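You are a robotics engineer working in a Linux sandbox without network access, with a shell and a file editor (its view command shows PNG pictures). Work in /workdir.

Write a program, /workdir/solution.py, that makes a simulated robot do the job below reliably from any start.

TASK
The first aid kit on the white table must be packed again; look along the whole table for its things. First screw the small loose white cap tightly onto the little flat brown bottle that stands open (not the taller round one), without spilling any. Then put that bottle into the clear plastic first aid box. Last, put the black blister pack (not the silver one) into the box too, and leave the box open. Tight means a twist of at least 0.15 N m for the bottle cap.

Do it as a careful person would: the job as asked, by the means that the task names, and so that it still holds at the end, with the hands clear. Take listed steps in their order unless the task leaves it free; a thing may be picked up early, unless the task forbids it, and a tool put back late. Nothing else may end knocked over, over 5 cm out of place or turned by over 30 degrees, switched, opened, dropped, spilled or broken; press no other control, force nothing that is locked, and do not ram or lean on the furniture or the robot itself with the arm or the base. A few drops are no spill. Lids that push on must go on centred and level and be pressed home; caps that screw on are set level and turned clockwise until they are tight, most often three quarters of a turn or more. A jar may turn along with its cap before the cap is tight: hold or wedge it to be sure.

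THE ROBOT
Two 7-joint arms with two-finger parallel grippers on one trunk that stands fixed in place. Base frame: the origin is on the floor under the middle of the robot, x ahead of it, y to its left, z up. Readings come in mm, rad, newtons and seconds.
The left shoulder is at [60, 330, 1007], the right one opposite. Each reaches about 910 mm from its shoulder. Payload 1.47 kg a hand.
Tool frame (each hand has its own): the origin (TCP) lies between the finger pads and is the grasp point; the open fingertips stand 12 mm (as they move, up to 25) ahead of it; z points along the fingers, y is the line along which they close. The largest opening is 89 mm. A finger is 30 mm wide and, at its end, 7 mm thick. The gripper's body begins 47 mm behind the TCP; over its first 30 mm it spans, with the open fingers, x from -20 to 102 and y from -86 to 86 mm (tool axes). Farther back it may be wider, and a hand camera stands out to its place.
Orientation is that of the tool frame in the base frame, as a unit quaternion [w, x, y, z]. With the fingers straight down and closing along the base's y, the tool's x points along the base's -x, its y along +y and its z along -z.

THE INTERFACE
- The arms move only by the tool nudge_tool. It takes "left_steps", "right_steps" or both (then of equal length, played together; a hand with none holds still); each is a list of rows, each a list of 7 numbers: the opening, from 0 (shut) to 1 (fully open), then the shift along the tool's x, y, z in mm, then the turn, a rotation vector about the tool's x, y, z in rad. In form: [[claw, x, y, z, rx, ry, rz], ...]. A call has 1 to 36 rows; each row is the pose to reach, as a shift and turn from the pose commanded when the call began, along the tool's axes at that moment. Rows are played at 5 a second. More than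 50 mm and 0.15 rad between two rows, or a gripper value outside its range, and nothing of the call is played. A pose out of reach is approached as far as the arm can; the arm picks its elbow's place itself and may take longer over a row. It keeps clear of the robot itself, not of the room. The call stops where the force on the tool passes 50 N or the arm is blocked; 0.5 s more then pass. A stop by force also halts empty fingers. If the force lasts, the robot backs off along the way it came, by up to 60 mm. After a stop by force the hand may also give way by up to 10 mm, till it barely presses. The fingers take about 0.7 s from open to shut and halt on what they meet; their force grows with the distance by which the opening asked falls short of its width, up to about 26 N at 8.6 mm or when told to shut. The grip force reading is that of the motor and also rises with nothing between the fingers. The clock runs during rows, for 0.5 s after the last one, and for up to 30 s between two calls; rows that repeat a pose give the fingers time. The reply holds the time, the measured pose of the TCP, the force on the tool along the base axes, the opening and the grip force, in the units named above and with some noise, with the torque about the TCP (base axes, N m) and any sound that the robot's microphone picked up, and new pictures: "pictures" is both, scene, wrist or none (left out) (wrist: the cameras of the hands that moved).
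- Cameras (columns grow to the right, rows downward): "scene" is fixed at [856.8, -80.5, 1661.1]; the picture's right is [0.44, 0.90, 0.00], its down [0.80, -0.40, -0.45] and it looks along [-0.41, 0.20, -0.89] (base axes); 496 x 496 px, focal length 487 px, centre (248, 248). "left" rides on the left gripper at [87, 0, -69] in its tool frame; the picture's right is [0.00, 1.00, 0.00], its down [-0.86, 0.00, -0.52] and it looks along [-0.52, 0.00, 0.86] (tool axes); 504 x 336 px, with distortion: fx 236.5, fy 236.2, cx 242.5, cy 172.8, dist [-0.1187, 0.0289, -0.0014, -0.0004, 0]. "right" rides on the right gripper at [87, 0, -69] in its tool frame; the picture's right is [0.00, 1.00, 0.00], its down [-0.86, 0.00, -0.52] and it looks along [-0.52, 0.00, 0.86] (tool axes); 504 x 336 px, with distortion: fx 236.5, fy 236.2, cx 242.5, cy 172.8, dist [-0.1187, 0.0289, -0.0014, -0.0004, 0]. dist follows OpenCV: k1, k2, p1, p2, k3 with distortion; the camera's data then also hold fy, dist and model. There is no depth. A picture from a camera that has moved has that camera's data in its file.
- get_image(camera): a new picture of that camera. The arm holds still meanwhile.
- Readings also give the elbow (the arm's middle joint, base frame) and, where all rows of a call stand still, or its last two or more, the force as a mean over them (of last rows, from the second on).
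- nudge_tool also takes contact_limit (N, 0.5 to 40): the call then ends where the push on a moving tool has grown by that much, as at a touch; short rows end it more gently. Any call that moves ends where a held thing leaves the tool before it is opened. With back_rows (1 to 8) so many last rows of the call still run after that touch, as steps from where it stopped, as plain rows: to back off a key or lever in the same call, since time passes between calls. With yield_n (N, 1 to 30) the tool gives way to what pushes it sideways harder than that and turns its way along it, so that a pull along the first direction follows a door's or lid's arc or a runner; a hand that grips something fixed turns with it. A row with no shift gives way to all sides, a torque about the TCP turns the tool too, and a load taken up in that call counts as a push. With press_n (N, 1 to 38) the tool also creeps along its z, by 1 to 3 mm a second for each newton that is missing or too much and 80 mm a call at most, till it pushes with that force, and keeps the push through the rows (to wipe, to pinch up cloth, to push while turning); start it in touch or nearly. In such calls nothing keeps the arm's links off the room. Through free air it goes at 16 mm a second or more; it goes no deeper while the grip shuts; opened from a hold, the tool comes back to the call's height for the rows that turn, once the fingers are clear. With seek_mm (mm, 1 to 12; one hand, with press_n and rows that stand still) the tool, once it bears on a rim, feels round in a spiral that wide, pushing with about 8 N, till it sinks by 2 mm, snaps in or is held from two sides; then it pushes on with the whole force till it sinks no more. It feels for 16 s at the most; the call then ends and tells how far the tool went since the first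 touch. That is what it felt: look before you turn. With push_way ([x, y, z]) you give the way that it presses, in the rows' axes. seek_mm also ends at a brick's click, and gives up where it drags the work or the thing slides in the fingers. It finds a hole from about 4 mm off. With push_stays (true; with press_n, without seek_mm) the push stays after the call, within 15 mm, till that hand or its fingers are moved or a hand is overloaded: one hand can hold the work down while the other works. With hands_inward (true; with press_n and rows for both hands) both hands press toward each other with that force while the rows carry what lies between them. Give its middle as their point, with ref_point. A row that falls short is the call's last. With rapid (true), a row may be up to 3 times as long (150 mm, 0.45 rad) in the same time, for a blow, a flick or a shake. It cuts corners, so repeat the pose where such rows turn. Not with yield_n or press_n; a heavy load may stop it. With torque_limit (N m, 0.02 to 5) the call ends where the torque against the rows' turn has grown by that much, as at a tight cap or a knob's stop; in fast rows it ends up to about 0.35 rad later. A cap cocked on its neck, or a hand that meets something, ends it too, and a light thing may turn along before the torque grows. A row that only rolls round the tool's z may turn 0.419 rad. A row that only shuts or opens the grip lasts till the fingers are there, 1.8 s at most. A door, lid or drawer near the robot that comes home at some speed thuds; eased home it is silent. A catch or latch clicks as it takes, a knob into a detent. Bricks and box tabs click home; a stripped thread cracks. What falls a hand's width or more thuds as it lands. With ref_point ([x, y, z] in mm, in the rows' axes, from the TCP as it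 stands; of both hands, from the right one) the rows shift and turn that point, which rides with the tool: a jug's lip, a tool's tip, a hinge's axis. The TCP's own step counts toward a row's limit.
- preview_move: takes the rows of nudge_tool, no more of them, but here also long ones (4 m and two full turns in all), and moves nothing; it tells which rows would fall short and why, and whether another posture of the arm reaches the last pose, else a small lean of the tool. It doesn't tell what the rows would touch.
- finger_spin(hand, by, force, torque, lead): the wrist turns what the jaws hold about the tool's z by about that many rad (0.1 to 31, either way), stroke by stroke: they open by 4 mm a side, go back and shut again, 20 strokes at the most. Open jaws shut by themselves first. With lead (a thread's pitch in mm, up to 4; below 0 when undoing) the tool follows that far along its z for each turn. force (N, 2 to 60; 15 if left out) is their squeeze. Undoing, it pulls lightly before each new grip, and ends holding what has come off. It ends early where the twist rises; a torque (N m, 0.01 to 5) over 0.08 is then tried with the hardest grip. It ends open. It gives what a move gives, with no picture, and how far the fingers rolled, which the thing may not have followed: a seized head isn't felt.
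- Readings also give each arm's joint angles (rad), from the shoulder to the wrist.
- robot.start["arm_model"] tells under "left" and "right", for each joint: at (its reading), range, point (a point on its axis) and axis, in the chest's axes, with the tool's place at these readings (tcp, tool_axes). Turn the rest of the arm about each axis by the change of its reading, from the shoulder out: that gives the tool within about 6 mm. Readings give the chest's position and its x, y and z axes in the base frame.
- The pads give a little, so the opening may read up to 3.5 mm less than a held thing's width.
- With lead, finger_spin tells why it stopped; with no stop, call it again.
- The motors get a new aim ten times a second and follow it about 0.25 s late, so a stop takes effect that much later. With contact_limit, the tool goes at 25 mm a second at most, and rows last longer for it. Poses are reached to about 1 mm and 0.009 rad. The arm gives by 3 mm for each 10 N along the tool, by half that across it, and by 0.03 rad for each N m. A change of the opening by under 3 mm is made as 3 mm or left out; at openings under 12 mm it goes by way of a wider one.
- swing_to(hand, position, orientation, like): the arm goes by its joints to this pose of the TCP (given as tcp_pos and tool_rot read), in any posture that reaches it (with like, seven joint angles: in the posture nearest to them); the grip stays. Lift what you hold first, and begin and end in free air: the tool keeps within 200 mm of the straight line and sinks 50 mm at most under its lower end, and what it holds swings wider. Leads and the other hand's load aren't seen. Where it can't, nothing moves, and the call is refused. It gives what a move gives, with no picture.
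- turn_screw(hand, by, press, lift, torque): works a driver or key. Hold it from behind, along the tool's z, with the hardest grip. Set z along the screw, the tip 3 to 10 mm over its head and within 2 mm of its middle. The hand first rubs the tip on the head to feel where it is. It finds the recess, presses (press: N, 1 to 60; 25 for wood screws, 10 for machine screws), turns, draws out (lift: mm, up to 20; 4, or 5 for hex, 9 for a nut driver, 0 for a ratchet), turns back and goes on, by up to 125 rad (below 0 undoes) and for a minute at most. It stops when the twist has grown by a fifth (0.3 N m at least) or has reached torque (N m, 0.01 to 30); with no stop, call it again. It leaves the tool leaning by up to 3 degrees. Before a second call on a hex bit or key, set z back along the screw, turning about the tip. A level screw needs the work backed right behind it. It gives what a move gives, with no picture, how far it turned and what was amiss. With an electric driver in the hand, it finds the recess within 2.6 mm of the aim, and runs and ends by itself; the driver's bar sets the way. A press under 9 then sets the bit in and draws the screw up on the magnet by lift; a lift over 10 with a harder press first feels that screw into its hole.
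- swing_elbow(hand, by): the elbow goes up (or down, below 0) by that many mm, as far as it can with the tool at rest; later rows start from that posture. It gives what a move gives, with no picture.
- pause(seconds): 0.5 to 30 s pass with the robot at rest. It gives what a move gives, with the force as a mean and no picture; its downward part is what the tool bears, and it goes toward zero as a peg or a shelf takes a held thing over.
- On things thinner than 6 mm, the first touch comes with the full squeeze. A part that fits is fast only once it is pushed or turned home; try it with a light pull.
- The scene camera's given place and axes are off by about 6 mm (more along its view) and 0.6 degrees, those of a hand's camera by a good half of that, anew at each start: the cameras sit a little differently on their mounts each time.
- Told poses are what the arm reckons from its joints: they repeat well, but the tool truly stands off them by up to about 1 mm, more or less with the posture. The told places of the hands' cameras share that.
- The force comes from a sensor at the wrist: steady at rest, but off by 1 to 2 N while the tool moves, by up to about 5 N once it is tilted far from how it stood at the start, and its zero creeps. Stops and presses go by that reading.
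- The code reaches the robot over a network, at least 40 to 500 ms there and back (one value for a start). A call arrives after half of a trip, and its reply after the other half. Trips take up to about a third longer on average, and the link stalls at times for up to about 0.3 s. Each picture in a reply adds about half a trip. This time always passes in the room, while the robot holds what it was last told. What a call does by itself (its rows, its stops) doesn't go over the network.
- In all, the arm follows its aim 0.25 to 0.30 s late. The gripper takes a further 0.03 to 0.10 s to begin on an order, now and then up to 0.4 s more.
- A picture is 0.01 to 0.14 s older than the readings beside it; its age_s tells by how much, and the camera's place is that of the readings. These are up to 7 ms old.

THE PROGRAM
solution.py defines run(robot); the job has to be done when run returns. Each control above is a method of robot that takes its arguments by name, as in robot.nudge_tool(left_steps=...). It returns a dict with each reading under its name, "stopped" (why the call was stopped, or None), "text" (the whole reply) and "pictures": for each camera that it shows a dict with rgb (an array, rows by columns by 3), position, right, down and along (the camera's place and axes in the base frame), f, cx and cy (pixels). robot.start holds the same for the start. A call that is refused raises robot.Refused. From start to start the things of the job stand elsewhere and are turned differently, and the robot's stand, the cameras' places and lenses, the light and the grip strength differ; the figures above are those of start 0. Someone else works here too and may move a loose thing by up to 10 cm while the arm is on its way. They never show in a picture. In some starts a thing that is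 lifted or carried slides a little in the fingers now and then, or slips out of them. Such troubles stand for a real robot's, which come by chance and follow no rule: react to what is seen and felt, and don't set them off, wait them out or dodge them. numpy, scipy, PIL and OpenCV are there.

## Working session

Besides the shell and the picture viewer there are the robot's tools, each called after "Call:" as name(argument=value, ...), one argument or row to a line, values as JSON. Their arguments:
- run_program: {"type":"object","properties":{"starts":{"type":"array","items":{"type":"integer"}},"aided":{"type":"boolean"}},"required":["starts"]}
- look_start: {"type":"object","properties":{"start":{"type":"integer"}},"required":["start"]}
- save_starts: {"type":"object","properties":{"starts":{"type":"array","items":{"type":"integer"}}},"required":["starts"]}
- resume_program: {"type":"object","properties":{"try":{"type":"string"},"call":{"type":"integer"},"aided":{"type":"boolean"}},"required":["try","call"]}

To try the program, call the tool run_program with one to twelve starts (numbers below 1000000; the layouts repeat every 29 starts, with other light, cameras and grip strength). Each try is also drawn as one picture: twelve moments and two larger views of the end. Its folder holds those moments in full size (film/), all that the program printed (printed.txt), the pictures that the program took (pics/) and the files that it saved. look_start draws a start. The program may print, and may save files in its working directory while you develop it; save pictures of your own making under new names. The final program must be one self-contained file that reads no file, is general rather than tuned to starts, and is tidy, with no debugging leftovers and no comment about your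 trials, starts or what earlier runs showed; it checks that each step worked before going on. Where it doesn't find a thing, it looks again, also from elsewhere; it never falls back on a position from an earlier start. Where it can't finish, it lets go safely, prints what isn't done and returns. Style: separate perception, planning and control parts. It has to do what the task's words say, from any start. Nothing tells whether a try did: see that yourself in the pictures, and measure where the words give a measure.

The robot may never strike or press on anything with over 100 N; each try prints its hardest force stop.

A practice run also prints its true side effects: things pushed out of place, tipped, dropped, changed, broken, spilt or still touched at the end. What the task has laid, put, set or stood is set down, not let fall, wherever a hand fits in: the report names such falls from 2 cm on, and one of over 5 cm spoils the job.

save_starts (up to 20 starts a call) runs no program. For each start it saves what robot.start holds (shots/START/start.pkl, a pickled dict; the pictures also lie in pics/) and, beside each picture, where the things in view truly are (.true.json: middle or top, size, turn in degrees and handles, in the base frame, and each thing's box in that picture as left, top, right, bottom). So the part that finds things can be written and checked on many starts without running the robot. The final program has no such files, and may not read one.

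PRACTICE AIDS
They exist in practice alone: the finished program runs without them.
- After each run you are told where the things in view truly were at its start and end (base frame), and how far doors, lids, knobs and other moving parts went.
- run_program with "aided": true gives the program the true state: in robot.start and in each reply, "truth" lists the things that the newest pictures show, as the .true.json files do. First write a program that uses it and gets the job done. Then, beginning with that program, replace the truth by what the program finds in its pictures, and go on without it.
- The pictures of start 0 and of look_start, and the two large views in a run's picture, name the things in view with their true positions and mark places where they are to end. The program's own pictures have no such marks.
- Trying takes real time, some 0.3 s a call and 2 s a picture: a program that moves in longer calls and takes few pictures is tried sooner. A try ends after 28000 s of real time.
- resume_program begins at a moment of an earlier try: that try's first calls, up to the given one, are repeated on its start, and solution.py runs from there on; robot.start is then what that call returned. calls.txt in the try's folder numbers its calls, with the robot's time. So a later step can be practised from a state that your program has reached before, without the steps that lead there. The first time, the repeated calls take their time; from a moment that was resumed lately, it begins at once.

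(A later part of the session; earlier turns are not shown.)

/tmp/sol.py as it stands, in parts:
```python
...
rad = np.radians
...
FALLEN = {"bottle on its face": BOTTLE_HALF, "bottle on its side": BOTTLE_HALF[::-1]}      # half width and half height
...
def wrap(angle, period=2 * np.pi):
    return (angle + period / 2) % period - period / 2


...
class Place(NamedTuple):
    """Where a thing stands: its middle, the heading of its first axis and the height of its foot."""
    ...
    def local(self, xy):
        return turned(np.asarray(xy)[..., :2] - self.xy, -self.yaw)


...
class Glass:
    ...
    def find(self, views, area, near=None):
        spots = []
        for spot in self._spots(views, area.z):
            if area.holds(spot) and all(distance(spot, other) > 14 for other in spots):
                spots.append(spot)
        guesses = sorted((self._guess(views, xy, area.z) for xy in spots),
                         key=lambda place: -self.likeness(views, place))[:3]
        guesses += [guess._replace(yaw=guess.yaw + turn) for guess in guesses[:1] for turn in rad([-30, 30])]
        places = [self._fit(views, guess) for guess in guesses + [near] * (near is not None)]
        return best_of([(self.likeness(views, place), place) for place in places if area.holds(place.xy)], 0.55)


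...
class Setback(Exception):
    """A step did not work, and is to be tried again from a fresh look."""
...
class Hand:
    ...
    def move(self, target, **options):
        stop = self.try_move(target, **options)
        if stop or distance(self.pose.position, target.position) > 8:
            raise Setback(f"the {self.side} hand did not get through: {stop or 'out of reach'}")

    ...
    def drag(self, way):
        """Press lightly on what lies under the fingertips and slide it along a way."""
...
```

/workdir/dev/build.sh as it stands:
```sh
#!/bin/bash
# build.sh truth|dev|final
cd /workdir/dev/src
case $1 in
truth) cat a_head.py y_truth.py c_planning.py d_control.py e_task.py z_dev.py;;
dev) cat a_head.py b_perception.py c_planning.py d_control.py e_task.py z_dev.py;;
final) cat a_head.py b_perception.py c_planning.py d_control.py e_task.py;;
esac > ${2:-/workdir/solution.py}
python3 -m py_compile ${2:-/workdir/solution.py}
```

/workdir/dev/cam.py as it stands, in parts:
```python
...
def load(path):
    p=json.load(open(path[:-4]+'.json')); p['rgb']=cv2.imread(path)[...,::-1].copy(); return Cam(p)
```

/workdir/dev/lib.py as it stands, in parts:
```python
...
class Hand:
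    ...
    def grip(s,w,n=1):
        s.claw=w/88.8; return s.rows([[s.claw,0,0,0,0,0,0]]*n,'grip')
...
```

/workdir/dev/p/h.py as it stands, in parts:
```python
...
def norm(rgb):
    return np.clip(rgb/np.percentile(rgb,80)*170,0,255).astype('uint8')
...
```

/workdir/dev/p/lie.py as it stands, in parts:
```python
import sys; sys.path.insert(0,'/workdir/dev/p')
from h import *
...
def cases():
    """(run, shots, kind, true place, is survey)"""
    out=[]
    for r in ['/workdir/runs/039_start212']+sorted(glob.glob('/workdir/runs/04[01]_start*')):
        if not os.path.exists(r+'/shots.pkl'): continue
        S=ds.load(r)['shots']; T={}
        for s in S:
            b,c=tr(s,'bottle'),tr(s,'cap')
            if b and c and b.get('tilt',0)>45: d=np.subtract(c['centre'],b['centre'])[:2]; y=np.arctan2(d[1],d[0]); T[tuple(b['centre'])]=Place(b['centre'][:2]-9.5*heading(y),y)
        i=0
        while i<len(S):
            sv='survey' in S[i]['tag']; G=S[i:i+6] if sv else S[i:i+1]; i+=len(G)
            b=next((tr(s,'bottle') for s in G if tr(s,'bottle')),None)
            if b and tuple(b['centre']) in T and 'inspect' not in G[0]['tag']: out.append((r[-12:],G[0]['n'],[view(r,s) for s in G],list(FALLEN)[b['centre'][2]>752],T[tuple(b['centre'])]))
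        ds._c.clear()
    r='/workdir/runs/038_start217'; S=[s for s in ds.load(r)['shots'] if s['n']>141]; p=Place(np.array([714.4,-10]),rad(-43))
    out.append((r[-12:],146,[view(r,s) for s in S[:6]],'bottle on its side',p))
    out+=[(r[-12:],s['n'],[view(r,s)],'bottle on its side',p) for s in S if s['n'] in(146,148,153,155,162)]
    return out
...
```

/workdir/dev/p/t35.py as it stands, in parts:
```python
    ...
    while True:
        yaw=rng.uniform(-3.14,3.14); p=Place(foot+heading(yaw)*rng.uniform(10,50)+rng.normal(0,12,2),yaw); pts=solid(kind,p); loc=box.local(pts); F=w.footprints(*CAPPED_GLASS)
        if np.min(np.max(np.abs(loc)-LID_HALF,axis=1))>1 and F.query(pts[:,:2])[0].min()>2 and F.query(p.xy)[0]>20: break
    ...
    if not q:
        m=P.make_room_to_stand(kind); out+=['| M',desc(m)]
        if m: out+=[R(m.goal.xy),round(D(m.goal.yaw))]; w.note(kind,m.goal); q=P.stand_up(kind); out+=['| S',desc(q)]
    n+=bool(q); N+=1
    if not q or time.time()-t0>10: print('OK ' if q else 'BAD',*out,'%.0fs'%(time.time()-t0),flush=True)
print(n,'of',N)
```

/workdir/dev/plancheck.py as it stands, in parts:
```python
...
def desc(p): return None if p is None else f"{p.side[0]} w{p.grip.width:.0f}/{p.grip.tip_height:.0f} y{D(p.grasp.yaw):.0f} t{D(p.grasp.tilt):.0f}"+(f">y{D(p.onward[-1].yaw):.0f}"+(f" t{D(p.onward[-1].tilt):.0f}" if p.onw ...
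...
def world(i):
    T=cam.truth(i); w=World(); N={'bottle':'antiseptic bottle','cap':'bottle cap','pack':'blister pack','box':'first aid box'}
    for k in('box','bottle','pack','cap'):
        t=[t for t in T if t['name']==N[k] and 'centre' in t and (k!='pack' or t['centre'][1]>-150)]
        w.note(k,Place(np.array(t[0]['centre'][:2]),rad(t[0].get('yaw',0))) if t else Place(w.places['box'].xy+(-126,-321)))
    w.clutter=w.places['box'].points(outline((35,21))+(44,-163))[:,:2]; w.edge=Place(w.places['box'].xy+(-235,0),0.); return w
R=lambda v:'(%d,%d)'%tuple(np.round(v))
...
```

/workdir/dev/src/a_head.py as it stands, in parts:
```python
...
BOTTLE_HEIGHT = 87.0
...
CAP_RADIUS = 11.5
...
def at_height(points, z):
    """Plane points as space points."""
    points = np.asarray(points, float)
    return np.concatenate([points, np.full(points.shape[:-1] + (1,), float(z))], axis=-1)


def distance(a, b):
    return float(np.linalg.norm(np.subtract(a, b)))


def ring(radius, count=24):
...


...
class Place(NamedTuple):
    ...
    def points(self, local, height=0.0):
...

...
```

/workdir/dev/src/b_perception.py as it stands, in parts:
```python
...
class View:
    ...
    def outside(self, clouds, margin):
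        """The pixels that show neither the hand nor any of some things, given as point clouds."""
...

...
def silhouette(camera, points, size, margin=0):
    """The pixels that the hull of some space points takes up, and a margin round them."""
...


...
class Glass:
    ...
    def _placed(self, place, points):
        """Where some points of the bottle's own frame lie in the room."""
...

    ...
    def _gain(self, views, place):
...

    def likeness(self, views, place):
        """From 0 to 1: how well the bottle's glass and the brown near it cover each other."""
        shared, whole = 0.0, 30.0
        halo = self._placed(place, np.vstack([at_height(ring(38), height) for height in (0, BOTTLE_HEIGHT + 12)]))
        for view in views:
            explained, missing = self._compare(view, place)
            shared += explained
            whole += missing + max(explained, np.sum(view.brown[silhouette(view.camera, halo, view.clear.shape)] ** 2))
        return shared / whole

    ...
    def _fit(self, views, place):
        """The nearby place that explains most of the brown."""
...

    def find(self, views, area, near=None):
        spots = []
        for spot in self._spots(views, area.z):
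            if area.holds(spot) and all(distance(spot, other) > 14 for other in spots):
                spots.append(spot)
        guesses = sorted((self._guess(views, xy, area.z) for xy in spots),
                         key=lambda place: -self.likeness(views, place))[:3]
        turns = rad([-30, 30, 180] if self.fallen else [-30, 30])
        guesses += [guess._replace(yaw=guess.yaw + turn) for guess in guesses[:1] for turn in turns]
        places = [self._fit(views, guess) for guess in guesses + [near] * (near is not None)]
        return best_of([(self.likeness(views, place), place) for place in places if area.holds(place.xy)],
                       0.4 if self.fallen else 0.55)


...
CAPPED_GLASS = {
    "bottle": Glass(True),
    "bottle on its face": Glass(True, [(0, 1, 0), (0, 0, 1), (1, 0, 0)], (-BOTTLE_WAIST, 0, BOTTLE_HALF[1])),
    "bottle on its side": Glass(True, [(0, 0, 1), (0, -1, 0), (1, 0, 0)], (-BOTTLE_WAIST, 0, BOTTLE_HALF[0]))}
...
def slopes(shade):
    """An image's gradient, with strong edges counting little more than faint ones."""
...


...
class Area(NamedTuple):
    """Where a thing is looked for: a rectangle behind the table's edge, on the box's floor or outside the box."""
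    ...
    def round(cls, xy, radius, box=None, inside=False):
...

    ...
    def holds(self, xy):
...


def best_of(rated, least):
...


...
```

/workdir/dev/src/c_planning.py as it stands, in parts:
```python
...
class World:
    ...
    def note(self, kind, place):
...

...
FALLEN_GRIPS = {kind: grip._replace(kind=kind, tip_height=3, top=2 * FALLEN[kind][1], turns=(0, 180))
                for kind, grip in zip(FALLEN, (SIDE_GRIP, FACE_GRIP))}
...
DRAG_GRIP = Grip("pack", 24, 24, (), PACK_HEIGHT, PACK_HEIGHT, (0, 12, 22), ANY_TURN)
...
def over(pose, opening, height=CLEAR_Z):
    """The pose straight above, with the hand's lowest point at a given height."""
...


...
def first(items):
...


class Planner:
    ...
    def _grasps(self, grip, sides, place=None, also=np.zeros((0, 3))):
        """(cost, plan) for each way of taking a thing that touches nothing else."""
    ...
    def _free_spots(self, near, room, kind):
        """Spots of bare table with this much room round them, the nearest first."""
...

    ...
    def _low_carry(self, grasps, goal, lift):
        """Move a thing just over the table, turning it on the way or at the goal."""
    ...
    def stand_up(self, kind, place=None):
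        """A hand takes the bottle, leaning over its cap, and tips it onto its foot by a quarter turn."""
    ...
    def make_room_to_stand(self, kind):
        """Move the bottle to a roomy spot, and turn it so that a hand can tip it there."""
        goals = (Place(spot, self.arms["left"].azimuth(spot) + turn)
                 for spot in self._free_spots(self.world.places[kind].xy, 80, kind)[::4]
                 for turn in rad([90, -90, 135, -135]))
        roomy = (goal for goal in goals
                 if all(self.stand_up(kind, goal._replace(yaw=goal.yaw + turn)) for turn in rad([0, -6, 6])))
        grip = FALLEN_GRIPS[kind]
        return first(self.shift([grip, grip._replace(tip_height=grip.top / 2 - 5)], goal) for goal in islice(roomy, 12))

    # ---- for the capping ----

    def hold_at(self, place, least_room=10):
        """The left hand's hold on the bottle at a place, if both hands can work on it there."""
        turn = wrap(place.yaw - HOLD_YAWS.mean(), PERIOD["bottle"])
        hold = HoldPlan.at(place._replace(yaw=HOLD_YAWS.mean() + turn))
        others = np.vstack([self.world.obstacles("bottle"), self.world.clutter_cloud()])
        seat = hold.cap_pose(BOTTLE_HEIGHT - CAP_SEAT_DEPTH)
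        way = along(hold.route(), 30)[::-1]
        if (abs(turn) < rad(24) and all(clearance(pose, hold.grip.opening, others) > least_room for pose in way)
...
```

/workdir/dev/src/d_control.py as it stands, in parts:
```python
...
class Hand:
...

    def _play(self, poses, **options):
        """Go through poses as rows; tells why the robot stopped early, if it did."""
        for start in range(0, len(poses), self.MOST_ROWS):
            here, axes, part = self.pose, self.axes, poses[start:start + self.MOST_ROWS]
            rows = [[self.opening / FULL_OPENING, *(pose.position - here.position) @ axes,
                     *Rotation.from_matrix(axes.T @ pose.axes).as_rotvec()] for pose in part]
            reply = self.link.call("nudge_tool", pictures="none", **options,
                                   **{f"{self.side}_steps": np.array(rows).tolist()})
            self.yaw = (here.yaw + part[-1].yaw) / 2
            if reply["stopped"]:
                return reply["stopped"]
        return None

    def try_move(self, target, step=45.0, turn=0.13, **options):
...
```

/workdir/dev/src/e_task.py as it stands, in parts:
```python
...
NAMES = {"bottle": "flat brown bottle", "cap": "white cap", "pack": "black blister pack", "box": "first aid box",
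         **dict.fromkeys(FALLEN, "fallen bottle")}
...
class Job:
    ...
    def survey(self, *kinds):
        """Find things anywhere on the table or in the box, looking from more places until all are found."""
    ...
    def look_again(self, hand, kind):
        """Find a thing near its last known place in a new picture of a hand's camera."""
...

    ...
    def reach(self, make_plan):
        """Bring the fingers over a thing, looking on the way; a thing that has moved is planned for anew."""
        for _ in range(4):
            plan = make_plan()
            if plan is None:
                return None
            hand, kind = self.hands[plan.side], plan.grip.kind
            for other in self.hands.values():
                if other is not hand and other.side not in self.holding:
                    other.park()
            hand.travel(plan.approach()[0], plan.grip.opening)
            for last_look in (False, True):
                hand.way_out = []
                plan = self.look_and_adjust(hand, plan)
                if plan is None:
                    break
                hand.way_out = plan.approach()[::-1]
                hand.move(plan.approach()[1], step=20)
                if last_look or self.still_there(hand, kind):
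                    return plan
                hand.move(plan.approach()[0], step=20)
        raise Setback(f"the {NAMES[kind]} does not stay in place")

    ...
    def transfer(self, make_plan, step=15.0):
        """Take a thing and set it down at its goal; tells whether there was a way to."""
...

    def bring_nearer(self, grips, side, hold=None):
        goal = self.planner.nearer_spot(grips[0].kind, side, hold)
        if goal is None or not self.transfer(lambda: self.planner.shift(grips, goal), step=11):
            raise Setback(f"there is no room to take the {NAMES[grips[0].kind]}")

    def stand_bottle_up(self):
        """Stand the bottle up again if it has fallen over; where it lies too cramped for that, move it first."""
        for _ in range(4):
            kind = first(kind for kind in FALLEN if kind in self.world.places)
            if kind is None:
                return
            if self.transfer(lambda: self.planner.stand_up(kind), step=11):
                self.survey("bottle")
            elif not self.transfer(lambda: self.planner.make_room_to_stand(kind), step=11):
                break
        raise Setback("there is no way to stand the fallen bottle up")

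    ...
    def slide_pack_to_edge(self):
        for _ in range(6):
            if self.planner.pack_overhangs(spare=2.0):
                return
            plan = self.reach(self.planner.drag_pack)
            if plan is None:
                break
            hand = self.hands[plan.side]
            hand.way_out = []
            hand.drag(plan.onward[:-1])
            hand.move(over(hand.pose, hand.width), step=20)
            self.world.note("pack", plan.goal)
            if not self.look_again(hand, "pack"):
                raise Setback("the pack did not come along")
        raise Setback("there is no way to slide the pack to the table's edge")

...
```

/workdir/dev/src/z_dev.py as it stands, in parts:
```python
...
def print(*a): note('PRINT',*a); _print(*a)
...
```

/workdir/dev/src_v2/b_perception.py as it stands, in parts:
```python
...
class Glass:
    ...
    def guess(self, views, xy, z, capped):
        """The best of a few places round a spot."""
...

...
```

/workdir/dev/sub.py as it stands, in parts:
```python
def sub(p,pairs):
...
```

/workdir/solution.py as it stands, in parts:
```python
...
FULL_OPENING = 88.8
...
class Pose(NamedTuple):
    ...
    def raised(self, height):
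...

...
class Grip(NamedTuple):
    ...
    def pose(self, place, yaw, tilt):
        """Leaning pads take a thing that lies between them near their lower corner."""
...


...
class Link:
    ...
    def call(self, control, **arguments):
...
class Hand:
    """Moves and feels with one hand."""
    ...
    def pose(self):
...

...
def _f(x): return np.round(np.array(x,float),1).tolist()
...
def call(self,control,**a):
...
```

View /workdir/v/a.png

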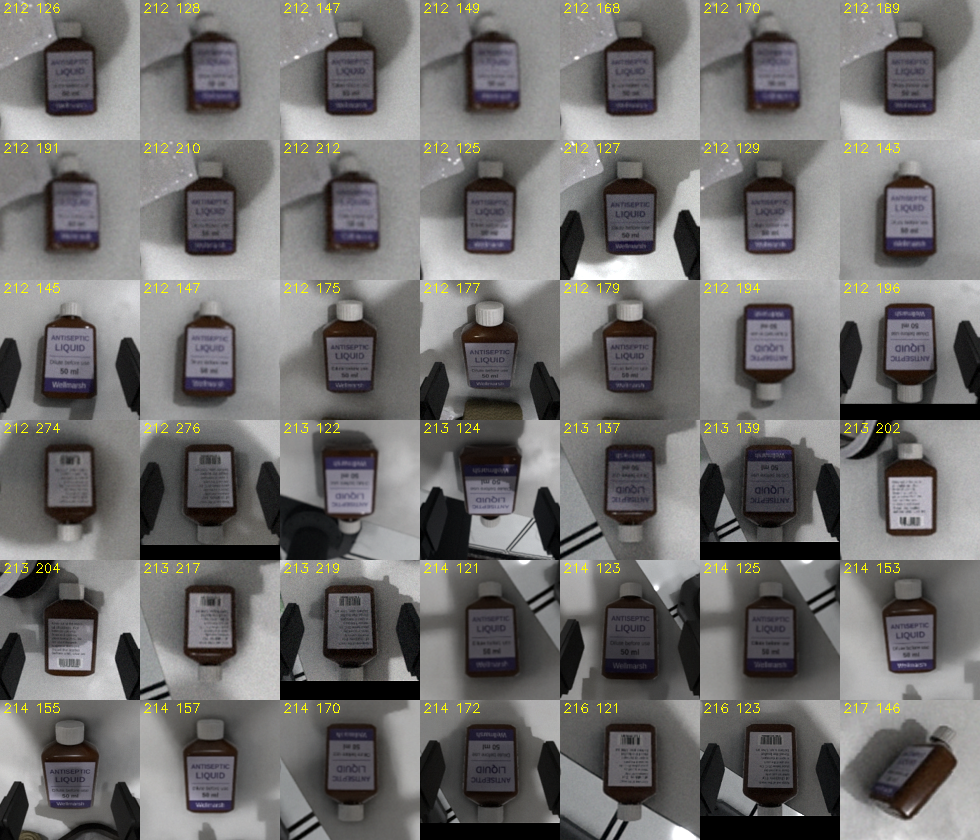

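```bash
cd /workdir/dev; cat > p/t39.py <<'EOF'
import sys; sys.path.insert(0,'/workdir/dev/p')
from lie import *
def edge(g,V,p):
    tot=[];t2=[]
    for v in V:
        cap=g._placed(p,np.vstack([at_height(ring(CAP_RADIUS),h) for h in(78,91)])); body=g._placed(p,g.mesh[:30].reshape(-1,3))
        m=silhouette(v.camera,cap,v.clear.shape,2)&v.outside([body],3)
        tot+=list(np.linalg.norm(slopes(v.shade),axis=2)[m])
    return np.mean(tot) if tot else 0
def corners(g,V,p):
    # darkness within the body's hull that the flipped hull does not cover
    a=0
    q=p._replace(xy=p.points((2,0))[:2],yaw=p.yaw+np.pi); vals=[]
    for v in V:
        A,B=(silhouette(v.camera,g._placed(x,g.mesh[:30].reshape(-1,3)),v.clear.shape) for x in(p,q))
        vals+=list(v.shade[A&~B&v.clear])
    return np.mean(vals)
for r,n,V,kind,p in cases():
    if r.startswith('039') and n>130: continue
    g=CAPPED_GLASS[kind]; a=g._fit(V,p); b=g._fit(V,a._replace(yaw=a.yaw+np.pi))
    print(r[-3:],n,len(V),kind[-4:],'L %.2f %.2f'%(g.likeness(V,a),g.likeness(V,b)),'E %.2f %.2f'%(edge(g,V,a),edge(g,V,b)),'C %.2f %.2f'%(corners(g,V,a),corners(g,V,b)),'G %d %d'%(g._gain(V,a),g._gain(V,b)),'d %.0f'%distance(a.xy,b.xy))
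EOF
python3 p/t39.py
```

```text
212 110 6 face L 0.72 0.69 E 0.45 0.25 C -0.68 -0.55 G 938 871 d 1
212 126 1 face L 0.85 0.62 E 0.38 0.18 C -1.41 -0.49 G 500 240 d 1
212 128 1 face L 0.69 0.58 E 0.40 0.27 C -0.84 -0.47 G 150 96 d 2
212 109 6 face L 0.64 0.65 E 0.44 0.20 C -0.64 -0.59 G 713 710 d 2
212 125 1 face L 0.84 0.58 E 0.40 0.17 C -1.27 -0.45 G 464 202 d 1
212 127 1 face L 0.91 0.70 E 0.34 0.16 C -1.35 -0.84 G 1521 960 d 1
212 129 1 face L 0.86 0.59 E 0.41 0.18 C -1.38 -0.46 G 523 236 d 1
212 143 1 face L 0.79 0.64 E 0.38 0.32 C -1.20 -1.07 G 440 328 d 1
212 145 1 face L 0.84 0.70 E 0.33 0.32 C -1.32 -1.12 G 1227 960 d 1
212 147 1 face L 0.78 0.63 E 0.37 0.32 C -1.15 -1.10 G 433 320 d 2
212 158 6 face L 0.64 0.65 E 0.38 0.31 C -0.76 -0.72 G 654 674 d 1
212 175 1 face L 0.89 0.76 E 0.47 0.29 C -0.78 -0.88 G 759 612 d 2
212 177 1 face L 0.87 0.95 E 0.42 0.52 C -0.75 -1.03 G 1982 2317 d 3
212 179 1 face L 0.89 0.77 E 0.48 0.27 C -0.82 -0.94 G 770 624 d 1
212 194 1 face L 0.85 0.55 E 0.45 0.15 C -1.33 -0.38 G 506 233 d 1
212 196 1 face L 0.90 0.63 E 0.43 0.11 C -1.46 -0.66 G 1483 912 d 0
212 259 6 face L 0.78 0.65 E 0.42 0.31 C -0.85 -0.65 G 1422 1100 d 1
212 274 1 face L 0.91 0.50 E 0.46 0.34 C -1.35 -1.01 G 690 301 d 2
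212 276 1 face L 0.94 0.62 E 0.39 0.19 C -1.64 -0.94 G 1972 1234 d 1
213 106 6 face L 0.67 0.58 E 0.45 0.36 C -0.98 -0.75 G 611 422 d 3
213 122 1 face L 0.83 0.64 E 0.61 0.40 C -0.99 -1.01 G 511 271 d 1
213 124 1 face L 0.93 0.77 E 0.33 0.24 C -1.32 -0.93 G 1599 1093 d 1
213 137 1 face L 0.72 0.50 E 0.40 0.25 C -1.33 -1.07 G 291 119 d 3
213 139 1 face L 0.76 0.79 E 0.41 0.32 C -1.54 -1.07 G 805 885 d 1
213 187 6 face L 0.71 0.55 E 0.53 0.23 C -0.83 -0.57 G 1183 632 d 1
213 202 1 face L 0.93 0.62 E 0.51 0.13 C -1.14 -0.41 G 866 519 d 1
213 204 1 face L 0.97 0.69 E 0.40 0.11 C -1.40 -0.87 G 2359 1652 d 1
213 217 1 face L 0.85 0.52 E 0.34 0.35 C -1.27 -0.96 G 655 345 d 3
213 219 1 face L 0.83 0.65 E 0.44 0.26 C -1.35 -0.95 G 1387 1005 d 2
214 105 6 face L 0.64 0.67 E 0.40 0.32 C -0.86 -0.89 G 850 917 d 2
214 121 1 face L 0.84 0.62 E 0.38 0.29 C -1.58 -1.13 G 434 258 d 1
214 123 1 face L 0.89 0.71 E 0.36 0.20 C -1.68 -1.19 G 1286 945 d 0
214 125 1 face L 0.81 0.62 E 0.38 0.28 C -1.66 -1.17 G 400 258 d 1
214 138 6 face L 0.63 0.57 E 0.42 0.37 C -0.76 -0.80 G 787 638 d 3
214 153 1 face L 0.83 0.79 E 0.39 0.25 C -0.96 -0.70 G 661 579 d 1
214 155 1 face L 0.86 0.95 E 0.32 0.15 C -0.75 -1.14 G 2042 2400 d 2
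214 157 1 face L 0.83 0.81 E 0.36 0.31 C -0.98 -0.72 G 651 599 d 0
214 170 1 face L 0.86 0.61 E 0.41 0.17 C -1.43 -0.92 G 495 270 d 1
214 172 1 face L 0.87 0.76 E 0.39 0.14 C -1.58 -1.08 G 1222 962 d 1
216 105 6 face L 0.77 0.64 E 0.64 0.31 C -1.00 -0.71 G 1133 871 d 2
216 121 1 face L 0.88 0.55 E 0.45 0.18 C -1.49 -0.87 G 757 418 d 1
216 123 1 face L 0.89 0.65 E 0.49 0.25 C -1.66 -0.96 G 1994 1400 d 1
216 172 6 face L 0.62 0.59 E 0.57 0.30 C -0.83 -0.62 G 621 564 d 1
216 186 6 face L 0.61 0.59 E 0.58 0.30 C -0.88 -0.68 G 618 547 d 1
217 146 6 side L 0.83 0.79 E 0.36 0.32 C -0.89 -0.58 G 2915 2737 d 3
217 146 1 side L 0.85 0.74 E 0.40 0.38 C -0.71 -0.65 G 495 395 d 11
217 148 1 side L 0.84 0.84 E 0.18 0.32 C -1.13 -0.37 G 631 635 d 2
217 153 1 side L 0.89 0.91 E 0.45 0.25 C -0.73 -0.82 G 683 705 d 5
217 155 1 side L 0.87 0.82 E 0.29 0.36 C -1.07 -0.75 G 669 635 d 4
217 162 1 side L 0.88 0.86 E 0.34 0.41 C -0.56 -0.21 G 555 539 d 7
```

```bash
cd /workdir/dev; python3 - <<'EOF'
from sub import sub
sub('b_perception.py',[
("""    def find(self, views, area, near=None):
        spots = []
""","""    def _end_signs(self, views, place, reverse):
        \"\"\"What speaks for a heading against its reverse: edges round the cap, and dark glass at the foot's corners.\"\"\"
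        cap = self._placed(place, np.vstack([at_height(ring(CAP_RADIUS), height) for height in (78, 91)]))
        body, other = (self._placed(each, self.mesh[self.mesh[..., 2] < 74]) for each in (place, reverse))
        edges, corners = [0.0], [0.0]
        for view in views:
            round_cap = silhouette(view.camera, cap, view.clear.shape, 2) & view.outside([body], 3)
            edges += list(np.linalg.norm(slopes(view.shade), axis=2)[round_cap])
            corners += list(view.shade[silhouette(view.camera, body, view.clear.shape) & view.outside([other], 0)])
        return np.mean(edges) - 0.3 * np.mean(corners)

    def _right_way_round(self, views, place, near):
        \"\"\"A fallen bottle's place or its reverse, which the brown alone hardly tells apart.\"\"\"
        pair = (place, self._fit(views, place._replace(yaw=place.yaw + np.pi)))
        return best_of([(self.likeness(views, one) + self._end_signs(views, one, other)
                         + (0.1 * np.cos(one.yaw - near.yaw) if near else 0), one)
                        for one, other in (pair, pair[::-1])], 0)

    def find(self, views, area, near=None):
        spots = []
"""),
("""        turns = rad([-30, 30, 180] if self.fallen else [-30, 30])
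        guesses += [guess._replace(yaw=guess.yaw + turn) for guess in guesses[:1] for turn in turns]
""","""        guesses += [guess._replace(yaw=guess.yaw + turn) for guess in guesses[:1] for turn in rad([-30, 30])]
"""),
("""        return best_of([(self.likeness(views, place), place) for place in places if area.holds(place.xy)],
                       0.4 if self.fallen else 0.55)
""","""        place = best_of([(self.likeness(views, place), place) for place in places if area.holds(place.xy)],
                        0.4 if self.fallen else 0.55)
        return self._right_way_round(views, place, near) if place and self.fallen else place
"""),
])
sub('c_planning.py',[
("""    # ---- for the capping ----
""","""    def slide_clear(self, kind):
        \"\"\"Slide the bottle, under the fingertips, away from whatever keeps the fingers from getting round it.\"\"\"
        place, top = self.world.places[kind], FALLEN_GRIPS[kind].top
        grasps = self._grasps(DRAG_GRIP._replace(kind=kind, tip_height=top, top=top), self.arms)
        spots = [spot for spot in self._free_spots(place.xy, 80, kind) if distance(spot, place.xy) > 30]
        return first(self._low_carry(grasps, Place(spot, place.yaw), 0.0) for spot in spots[:60:4])

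    # ---- for the capping ----
"""),
])
sub('e_task.py',[
("""    def bring_nearer(self""","""    def slide(self, make_plan):
        \"\"\"Slide a thing over the table to its goal; tells whether there was a way to.\"\"\"
        plan = self.reach(make_plan)
        if plan is None:
            return False
        hand, kind = self.hands[plan.side], plan.grip.kind
        hand.way_out = []
        hand.drag(plan.onward[:-1])
        hand.move(over(hand.pose, hand.width), step=20)
        self.world.note(kind, plan.goal)
        if not self.look_again(hand, kind):
            raise Setback(f"the {NAMES[kind]} did not come along")
        return True

    def bring_nearer(self"""),
("""            plan = self.reach(self.planner.drag_pack)
            if plan is None:
                break
            hand = self.hands[plan.side]
            hand.way_out = []
            hand.drag(plan.onward[:-1])
            hand.move(over(hand.pose, hand.width), step=20)
            self.world.note("pack", plan.goal)
            if not self.look_again(hand, "pack"):
                raise Setback("the pack did not come along")
""","""            if not self.slide(self.planner.drag_pack):
                break
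"""),
("""        for _ in range(4):
            kind = first(kind for kind in FALLEN""","""        for _ in range(6):
            kind = first(kind for kind in FALLEN"""),
("""            if self.transfer(lambda: self.planner.stand_up(kind), step=11):
                self.survey("bottle")
            elif not self.transfer(lambda: self.planner.make_room_to_stand(kind), step=11):
                break
""","""            if self.transfer(partial(self.planner.stand_up, kind), step=11):
                self.survey("bottle")
            elif not (self.transfer(partial(self.planner.make_room_to_stand, kind), step=11)
                      or self.slide(partial(self.planner.slide_clear, kind))):
                break
"""),
])
s=open('p/t35.py').read()
s=s.replace("""        m=P.make_room_to_stand(kind); out+=['| M',desc(m)]
""","""        m=P.make_room_to_stand(kind); out+=['| M',desc(m)]
        if not m:
            d=P.slide_clear(kind); out+=['| D',desc(d)]
            if d: w.note(kind,d.goal); out+=[R(d.goal.xy-box.xy)]; q=P.stand_up(kind); m=None if q else P.make_room_to_stand(kind); out+=['| M',desc(m)]
""").replace("if not q or time","if not q or '| D' in out or time").replace("rng.uniform(10,50)","rng.uniform(20,90)")
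open('p/t35.py','w').write(s)
EOF
./build.sh final /tmp/sol.py; awk 'length>120{print FILENAME": "FNR}' /tmp/sol.py
cat > p/t40.py <<'EOF'
import sys; sys.path.insert(0,'/workdir/dev/p')
from lie import *
bad=0;N=0
for r,n,V,kind,p in cases():
    if r.startswith('039') and n>130: continue
    g=CAPPED_GLASS[kind]; sv=len(V)>1
    q=g.find(V,Area(np.array([260.0, -900.0]), np.array([1000.0, 540.0])) if sv else Area.round(p.xy,130),None if sv else p)
    e=q and np.r_[p.local(q.xy),np.degrees(wrap(q.yaw-p.yaw))].round(1); N+=1
    if q is None or np.abs(e).max()>4: print(r,n,len(V),e)
print(N)
EOF
export OMP_NUM_THREADS=1 OPENBLAS_NUM_THREADS=1; (timeout 550 python3 p/t35.py 0 >/tmp/a.txt & timeout 550 python3 p/t40.py > /tmp/b.txt; wait); cat /tmp/a.txt /tmp/b.txt | cut -c1-200
```

```text
OK  0 box (736,211) foot (-116,-193) face (-133,-104) 113 gap 13 | S None | M None | D l w24/28 y-22 t0>y-22 n2 (-163,-134) | M None 4s
OK  10 box (786,261) foot (-113,-186) face (-116,-151) 123 gap 16 | S None | M None | D l w24/28 y3 t0>y3 n2 (-146,-181) | M l w52/3 y-57 t0>y64 n2 (610,65) -116 | S l w52/3 y64 t50>y64 t-40 n2 5s
OK  16 box (786,211) foot (-118,-175) face (-136,-115) 112 gap 20 | S None | M None | D l w24/28 y-23 t0>y-23 n2 (-166,-130) | M l w52/3 y-68 t0>y64 n2 (605,66) -116 | S l w52/3 y64 t50>y64 t-40 n2 5s
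OK  16 box (786,211) foot (-118,-175) side (-140,-97) 89 gap 41 | S None | M None | D l w24/52 y-16 t0>y-16 n2 (-170,-112) | M None 5s
OK  20 box (736,261) foot (-130,-198) face (-139,-121) 96 gap 29 | S None | M None | D l w24/28 y-24 t0>y-24 n2 (-169,-136) | M None 5s
60 of 60
039_start212 128 1 [ 4.2 -0.4 -2.1]
040_start212 143 1 [-62.   -1.5   2.8]
040_start214 138 6 [-2.1  3.5 -6.2]
038_start217 146 1 [-1.8  3.2 -7.7]
038_start217 148 1 [   3.3   -0.2 -177.2]
038_start217 153 1 [-3.2  0.2  5.2]
038_start217 155 1 [-1.1 -1.4  5.3]
50
```

```bash
cd /workdir/dev; python3 - <<'EOF'
from sub import sub
sub('b_perception.py',[
("""        shared, whole = 0.0, 30.0
        halo = self._placed(place, np.vstack([at_height(ring(38), height) for height in (0, BOTTLE_HEIGHT + 12)]))
""","""        shared, whole, ends = 0.0, 30.0, (-65, 140) if self.fallen else (0, BOTTLE_HEIGHT + 12)
        halo = self._placed(place, np.vstack([at_height(ring(38), height) for height in ends]))
"""),
])
EOF
cat > p/t41.py <<'EOF'
import sys; sys.path.insert(0,'/workdir/dev/p')
from h import *
import h
r='/workdir/runs/038_start217'
S=[s for s in ds.load(r)['shots'] if s['n']>141]
_b=best_of
def bo(rated,least):
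    print('   ',[(round(float(a),2),p.xy.round().tolist()) for a,p in sorted(rated,key=lambda x:-x[0])[:2]]); return None
h.best_of=bo
for n in(6,14):
    V=[view(r,s) for s in S[:n]]
    for k,g in CAPPED_GLASS.items():
        print(n,k); g.find(V,Area(np.array([260.0, -900.0]), np.array([1000.0, -150.0])))
EOF
export OMP_NUM_THREADS=1 OPENBLAS_NUM_THREADS=1; (timeout 550 python3 p/t41.py >/tmp/a.txt & timeout 550 python3 p/t40.py > /tmp/b.txt; wait); cat /tmp/a.txt /tmp/b.txt | cut -c1-200
```

```text
6 bottle
    [(0.15, [612.0, -479.0]), (0.15, [612.0, -479.0])]
6 bottle on its face
    [(0.26, [627.0, -541.0]), (0.26, [632.0, -538.0])]
6 bottle on its side
    [(0.19, [587.0, -496.0]), (0.18, [591.0, -493.0])]
14 bottle
    [(0.1, [614.0, -479.0]), (0.1, [614.0, -479.0])]
14 bottle on its face
    [(0.13, [854.0, -320.0]), (0.05, [609.0, -520.0])]
14 bottle on its side
    [(0.15, [586.0, -517.0]), (0.14, [630.0, -534.0])]
039_start212 128 1 [ 4.2 -0.4 -2.1]
040_start214 138 6 [-2.1  3.5 -6.2]
038_start217 146 1 [-1.8  3.2 -7.7]
038_start217 148 1 [   3.3   -0.2 -177.2]
038_start217 153 1 [-3.2  0.2  5.2]
038_start217 155 1 [-1.1 -1.4  5.3]
50
```

```bash
cd /workdir/dev; cat > src/x_drop.py <<'EOF'


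# ---- practice only: topple the capped bottle, to exercise the recovery ----
_carry=Hand.carry; DROP=['box','side','roll']
def _drop(self,r,wide=.5):
    k=f'{self.side}_steps'; o=self.opening/FULL_OPENING; r=np.array(r,float); o2=min(1,o+wide)
    self.link.call('nudge_tool',pictures='none',**{k:[[o,0,0,0,*(r*i/10)] for i in range(1,11)]+[[o,0,0,0,*r]]*2+[[o2,0,0,0,*r]]*5})
    self.opening=FULL_OPENING*o2; self.move(self.pose.raised(0)._replace(position=self.pose.position+(0,0,60))); self.move(self.pose._replace(tilt=0.2)); note('DROPPED',_f(r*57)); return False
def carry(self,pose,grip,step):
    if DROP and grip.kind=='bottle' and pose.position[2]-self.pose.position[2]>60 and DROP[-1]!='box':
        m=DROP.pop(); _carry(self,self.pose.raised(30 if m=='side' else 55),grip,step)
        return _drop(self,(0,1.15,0) if m=='side' else (.55,0,0))
    return _carry(self,pose,grip,step)
Hand.carry=carry
_set=Hand.set_down
def set_down(self,release):
    if DROP==['box'] and self.pose.position[2]-release.position[2]>80:
        DROP.pop(); self.move(release.raised(70)); _drop(self,(0,0,0),.25); raise Setback('dropped in the box')
    return _set(self,release)
Hand.set_down=set_down
EOF
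./build.sh dev; cat src/x_drop.py >> /workdir/solution.py; python3 -m py_compile /workdir/solution.py; cp -r src src_v7
```

```text
(no output)
```

Call:
run_program(
  starts=[216,217,218],
  aided=true,
)

```text
start 216: the program ran to its end; ended at 246 s after 116 calls; force stops 0; side effects: none; picture: runs/041_start216/film.png
truly, at the start (base frame, mm): antiseptic bottle middle [634.0, -39.0, 773.0], turned -149.0 degrees; first aid box middle [736.0, 211.0, 770.0], turned 1.0 degrees; blister pack middle [572.0, 307.0, 732.0], turned 116.0 degrees; surgical tape roll middle [689.0, 130.0, 757.0], turned 90.0 degrees; gauze bandage middle [694.0, 217.0, 751.0]; cotton wool roll middle [737.0, 288.0, 753.0]; first aid lid middle [736.0, 210.0, 736.0], turned -179.0 degrees; bottle cap middle [610.0, -110.0, 737.0], turned 0.0 degrees
truly, at the end (base frame, mm): antiseptic bottle middle [694.0, 53.0, 744.0], turned -68.0 degrees; first aid box middle [736.0, 211.0, 770.0], turned 1.0 degrees; blister pack middle [572.0, 307.0, 732.0], turned 116.0 degrees; surgical tape roll middle [689.0, 131.0, 757.0], turned 90.0 degrees; bottle cap middle [731.0, 68.0, 744.0], turned -68.0 degrees; crepe bandage middle [780.0, 48.0, 750.0]; gauze bandage middle [694.0, 217.0, 751.0]; first aid lid middle [736.0, 211.0, 736.0], turned -179.0 degrees; cotton wool roll middle [737.0, 288.0, 753.0]; plaster strip middle [868.0, 172.0, 731.0], its own corners [[825.0, 106.0, 731.0], [911.0, 106.0, 731.0], [911.0, 238.0, 731.0], [825.0, 238.0, 730.0]], 100% lying open; gauze swab middle [893.0, 136.0, 732.0], its own corners [[868.0, 93.0, 734.0], [936.0, 112.0, 731.0], [917.0, 179.0, 732.0], [850.0, 160.0, 732.0]], 100% lying open; contents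 list middle [585.0, -345.0, 731.0], its own corners [[538.0, -422.0, 730.0], [643.0, -415.0, 730.0], [632.0, -268.0, 730.0], [528.0, -275.0, 731.0]], 100% lying open; clear plastic bag middle [893.0, 168.0, 732.0]; rubber stamp middle [550.0, -525.0, 769.0], turned 80.0 degrees; blister pack middle [695.0, -310.0, 732.0], turned 14.0 degrees; lid middle [655.0, -590.0, 859.0], turned 80.0 degrees
truly, parts that move: hand gel pump bottle pump slides from 0 (shut) to 13 (open) mm: -0 at the start, -0 to -0 on the way, -0 at the end; tweezer arm turns from 0 (shut) to 2 (open) degrees: -0 at the start, -0 to -0 on the way, -0 at the end; Monday lid turns from 0 (shut) to 125 (open) degrees: -0 at the start, -0 to -0 on the way, -0 at the end; Tuesday lid turns from 0 (shut) to 125 (open) degrees: -0 at the start, -0 to -0 on the way, -0 at the end; Wednesday lid turns from 0 (shut) to 125 (open) degrees: -0 at the start, -0 to -0 on the way, -0 at the end; Thursday lid turns from 0 (shut) to 125 (open) degrees: -0 at the start, -0 to -0 on the way, -0 at the end; Friday lid turns from 0 (shut) to 125 (open) degrees: -0 at the start, -0 to -0 on the way, -0 at the end; Saturday lid turns from 0 (shut) to 125 (open) degrees: -0 at the start, -0 to -0 on the way, -0 at the end
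The cap is tight: 0.25 N m after 352 degrees.
Attempt 1: nudge_tool was refused: row 1 steps farther than a row can; nothing moved.
Attempt 2: nudge_tool was refused: row 1 steps farther than a row can; nothing moved.
Attempt 3: nudge_tool was refused: row 1 steps farther than a row can; nothing moved.
Attempt 4: nudge_tool was refused: row 1 steps farther than a row can; nothing moved.
Attempt 5: nudge_tool was refused: row 1 steps farther than a row can; nothing moved.
Attempt 6: nudge_tool was refused: row 1 steps farther than a row can; nothing moved.
Attempt 1: nudge_tool was refused: row 1 steps farther than a row can; nothing moved.
Attempt 2: nudge_tool was refused: row 1 steps farther than a row can; nothing moved.
Attempt 3: nudge_tool was refused: row 1 steps farther than a row can; nothing moved.
Attempt 4: nudge_tool was refused: row 1 steps farther than a row can; nothing moved.
Attempt 5: nudge_tool was refused: row 1 steps farther than a row can; nothing moved.
Attempt 6: nudge_tool was refused: row 1 steps farther than a row can; nothing moved.
Not done: put the bottle into the box; put the black blister pack into the box; take the hands away.

start 217: the program ran to its end; ended at 193 s after 114 calls; force stops 0; side effects: none; picture: runs/041_start217/film.png
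truly, at the start (base frame, mm): antiseptic bottle middle [738.0, -235.0, 773.0], turned 69.0 degrees; first aid box middle [786.0, 211.0, 770.0], turned 1.0 degrees; blister pack middle [607.0, 347.0, 732.0], turned 152.0 degrees; surgical tape roll middle [739.0, 130.0, 757.0], turned 90.0 degrees; gauze bandage middle [744.0, 217.0, 751.0]
truly, at the end (base frame, mm): antiseptic bottle middle [735.0, 69.0, 750.0], turned 99.0 degrees; first aid box middle [786.0, 211.0, 770.0], turned 1.0 degrees; blister pack middle [607.0, 347.0, 732.0], turned 152.0 degrees; surgical tape roll middle [739.0, 130.0, 757.0], turned 90.0 degrees; bottle cap middle [775.0, 75.0, 750.0], turned -81.0 degrees; crepe bandage middle [830.0, 48.0, 750.0]; gauze bandage middle [744.0, 217.0, 751.0]; first aid lid middle [786.0, 211.0, 736.0], turned -179.0 degrees; cotton wool roll middle [787.0, 288.0, 753.0]; plaster strip middle [918.0, 172.0, 731.0], its own corners [[875.0, 106.0, 731.0], [961.0, 106.0, 731.0], [961.0, 238.0, 731.0], [875.0, 238.0, 730.0]], 100% lying open; gauze swab middle [943.0, 136.0, 732.0], its own corners [[918.0, 93.0, 734.0], [986.0, 112.0, 731.0], [967.0, 179.0, 732.0], [900.0, 160.0, 732.0]], 100% lying open; clear plastic bag middle [943.0, 168.0, 732.0]; contents list middle [635.0, -345.0, 731.0], its own corners [[588.0, -422.0, 730.0], [693.0, -415.0, 730.0], [682.0, -268.0, 730.0], [578.0, -275.0, 731.0]], 100% lying open; blister pack middle [745.0, -310.0, 732.0], turned 14.0 degrees; rubber stamp middle [600.0, -525.0, 769.0], turned 80.0 degrees; wipe sachet middle [894.0, 307.0, 732.0]
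truly, parts that move: hand gel pump bottle pump slides from 0 (shut) to 13 (open) mm: -0 at the start, -0 to -0 on the way, -0 at the end; tweezer arm turns from 0 (shut) to 2 (open) degrees: -0 at the start, -0 to -0 on the way, -0 at the end; Monday lid turns from 0 (shut) to 125 (open) degrees: -0 at the start, -0 to -0 on the way, -0 at the end; Tuesday lid turns from 0 (shut) to 125 (open) degrees: -0 at the start, -0 to -0 on the way, -0 at the end; Wednesday lid turns from 0 (shut) to 125 (open) degrees: -0 at the start, -0 to -0 on the way, -0 at the end; Thursday lid turns from 0 (shut) to 125 (open) degrees: -0 at the start, -0 to -0 on the way, -0 at the end; Friday lid turns from 0 (shut) to 125 (open) degrees: -0 at the start, -0 to -0 on the way, -0 at the end; Saturday lid turns from 0 (shut) to 125 (open) degrees: -0 at the start, -0 to -0 on the way, -0 at the end
The cap is tight: 0.24 N m after 353 degrees.
Attempt 1: nudge_tool was refused: row 1 steps farther than a row can; nothing moved.
Attempt 2: nudge_tool was refused: row 1 steps farther than a row can; nothing moved.
Attempt 3: nudge_tool was refused: row 1 steps farther than a row can; nothing moved.
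Attempt 4: nudge_tool was refused: row 1 steps farther than a row can; nothing moved.
Attempt 5: nudge_tool was refused: row 1 steps farther than a row can; nothing moved.
Attempt 6: nudge_tool was refused: row 1 steps farther than a row can; nothing moved.
Attempt 1: nudge_tool was refused: row 1 steps farther than a row can; nothing moved.
Attempt 2: nudge_tool was refused: row 1 steps farther than a row can; nothing moved.
Attempt 3: nudge_tool was refused: row 1 steps farther than a row can; nothing moved.
Attempt 4: nudge_tool was refused: row 1 steps farther than a row can; nothing moved.
Attempt 5: nudge_tool was refused: row 1 steps farther than a row can; nothing moved.
Attempt 6: nudge_tool was refused: row 1 steps farther than a row can; nothing moved.
Not done: put the bottle into the box; put the black blister pack into the box; take the hands away.

start 218: the program ran to its end; ended at 193 s after 110 calls; force stops 0; side effects: none; picture: runs/041_start218/film.png
truly, at the start (base frame, mm): antiseptic bottle middle [595.0, 226.0, 773.0], turned -52.0 degrees; first aid box middle [736.0, 211.0, 770.0], turned 1.0 degrees; blister pack middle [556.0, 392.0, 732.0], turned -113.0 degrees; bottle cap middle [610.0, -110.0, 737.0], turned 0.0 degrees; surgical tape roll middle [689.0, 130.0, 757.0], turned 90.0 degrees; contents list middle [585.0, -345.0, 731.0], its own corners [[538.0, -422.0, 730.0], [643.0, -415.0, 730.0], [632.0, -268.0, 730.0], [528.0, -275.0, 731.0]], 100% lying open; crepe bandage middle [780.0, 48.0, 750.0]; cotton wool roll middle [737.0, 288.0, 753.0]; gauze bandage middle [694.0, 217.0, 751.0]
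truly, at the end (base frame, mm): antiseptic bottle middle [626.0, 98.0, 748.0], turned -40.0 degrees; first aid box middle [736.0, 211.0, 770.0], turned 1.0 degrees; blister pack middle [556.0, 392.0, 732.0], turned -113.0 degrees; bottle cap middle [651.0, 129.0, 752.0], turned -27.0 degrees; surgical tape roll middle [690.0, 130.0, 757.0], turned 90.0 degrees; crepe bandage middle [780.0, 48.0, 750.0]; gauze bandage middle [694.0, 217.0, 751.0]; first aid lid middle [737.0, 212.0, 736.0], turned -179.0 degrees; cotton wool roll middle [737.0, 288.0, 753.0]; plaster strip middle [868.0, 172.0, 731.0], its own corners [[825.0, 106.0, 731.0], [911.0, 106.0, 731.0], [911.0, 238.0, 731.0], [825.0, 238.0, 730.0]], 100% lying open; contents list middle [585.0, -345.0, 731.0], its own corners [[538.0, -422.0, 730.0], [643.0, -415.0, 730.0], [632.0, -268.0, 730.0], [528.0, -275.0, 731.0]], 100% lying open; gauze swab middle [893.0, 136.0, 732.0], its own corners [[868.0, 93.0, 734.0], [936.0, 112.0, 731.0], [917.0, 179.0, 732.0], [850.0, 160.0, 732.0]], 100% lying open; clear plastic bag middle [893.0, 168.0, 732.0]; rubber stamp middle [550.0, -525.0, 769.0], turned 80.0 degrees; blister pack middle [695.0, -310.0, 732.0], turned 14.0 degrees; hand gel pump bottle middle [560.0, -615.0, 818.0], turned 100.0 degrees
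truly, parts that move: tweezer arm turns from 0 (shut) to 2 (open) degrees: -0 at the start, -0 to -0 on the way, -0 at the end; Monday lid turns from 0 (shut) to 125 (open) degrees: -0 at the start, -0 to -0 on the way, -0 at the end; Tuesday lid turns from 0 (shut) to 125 (open) degrees: -0 at the start, -0 to -0 on the way, -0 at the end; Wednesday lid turns from 0 (shut) to 125 (open) degrees: -0 at the start, -0 to -0 on the way, -0 at the end; Thursday lid turns from 0 (shut) to 125 (open) degrees: -0 at the start, -0 to -0 on the way, -0 at the end; Friday lid turns from 0 (shut) to 125 (open) degrees: -0 at the start, -0 to -0 on the way, -0 at the end; Saturday lid turns from 0 (shut) to 125 (open) degrees: -0 at the start, -0 to -0 on the way, -0 at the end; hand gel pump bottle pump slides from 0 (shut) to 13 (open) mm: -0 at the start, -0 to -0 on the way, -0 at the end
The cap is tight: 0.24 N m after 352 degrees.
Attempt 1: nudge_tool was refused: row 1 steps farther than a row can; nothing moved.
Attempt 2: nudge_tool was refused: row 1 steps farther than a row can; nothing moved.
Attempt 3: nudge_tool was refused: row 1 steps farther than a row can; nothing moved.
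Attempt 4: nudge_tool was refused: row 1 steps farther than a row can; nothing moved.
Attempt 5: nudge_tool was refused: row 1 steps farther than a row can; nothing moved.
Attempt 6: nudge_tool was refused: row 1 steps farther than a row can; nothing moved.
Attempt 1: nudge_tool was refused: row 1 steps farther than a row can; nothing moved.
Attempt 2: nudge_tool was refused: row 1 steps farther than a row can; nothing moved.
Attempt 3: nudge_tool was refused: row 1 steps farther than a row can; nothing moved.
Attempt 4: nudge_tool was refused: row 1 steps farther than a row can; nothing moved.
Attempt 5: nudge_tool was refused: row 1 steps farther than a row can; nothing moved.
Attempt 6: nudge_tool was refused: row 1 steps farther than a row can; nothing moved.
Not done: put the bottle into the box; put the black blister pack into the box; take the hands away.
```

```bash
cd /workdir/dev; python3 - <<'EOF'
from sub import sub
sub('d_control.py',[
("""    def _play(self, poses, **options):
        \"\"\"Go through poses as rows; tells why the robot stopped early, if it did.\"\"\"
        for start in range(0, len(poses), self.MOST_ROWS):
            here, axes, part = self.pose, self.axes, poses[start:start + self.MOST_ROWS]
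            rows = [[self.opening / FULL_OPENING, *(pose.position - here.position) @ axes,
                     *Rotation.from_matrix(axes.T @ pose.axes).as_rotvec()] for pose in part]
            reply = self.link.call("nudge_tool", pictures="none", **options,
                                   **{f"{self.side}_steps": np.array(rows).tolist()})
            self.yaw = (here.yaw + part[-1].yaw) / 2
            if reply["stopped"]:
                return reply["stopped"]
        return None
""","""    def _step_to(self, pose):
        \"\"\"The shift and turn, in the tool's axes, that lead to a pose.\"\"\"
        axes = self.axes
        return np.r_[(pose.position - self.pose.position) @ axes, Rotation.from_matrix(axes.T @ pose.axes).as_rotvec()]

    def _nudge(self, steps, **options):
        rows = [[self.opening / FULL_OPENING, *step.tolist()] for step in steps]
        return self.link.call("nudge_tool", pictures="none", **{f"{self.side}_steps": rows}, **options)["stopped"]

    def _play(self, poses, **options):
        \"\"\"Go through poses as rows; tells why the robot stopped early, if it did.\"\"\"
        sideways_lean = self._step_to(self.pose)        # a move that was stopped half way may have left one
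        if np.linalg.norm(sideways_lean) > 0.06:
            self._nudge(np.linspace(0, sideways_lean, 14))
        for start in range(0, len(poses), self.MOST_ROWS):
            yaw, part = self.pose.yaw, poses[start:start + self.MOST_ROWS]
            stop = self._nudge([self._step_to(pose) for pose in part], **options)
            self.yaw = (yaw + part[-1].yaw) / 2
            if stop:
                return stop
        return None
"""),
])
EOF
grep -n "self.opening =" src/*.py; ./build.sh dev; cat src/x_drop.py >> /workdir/solution.py; python3 -m py_compile /workdir/solution.py
```

```text
src/d_control.py:30:        self.opening = FULL_OPENING                 # as asked for
src/d_control.py:99:        self.opening = float(np.clip(opening, 0, FULL_OPENING))
src/d_control.py:132:        self.opening = self.opening if opening is None else opening
```

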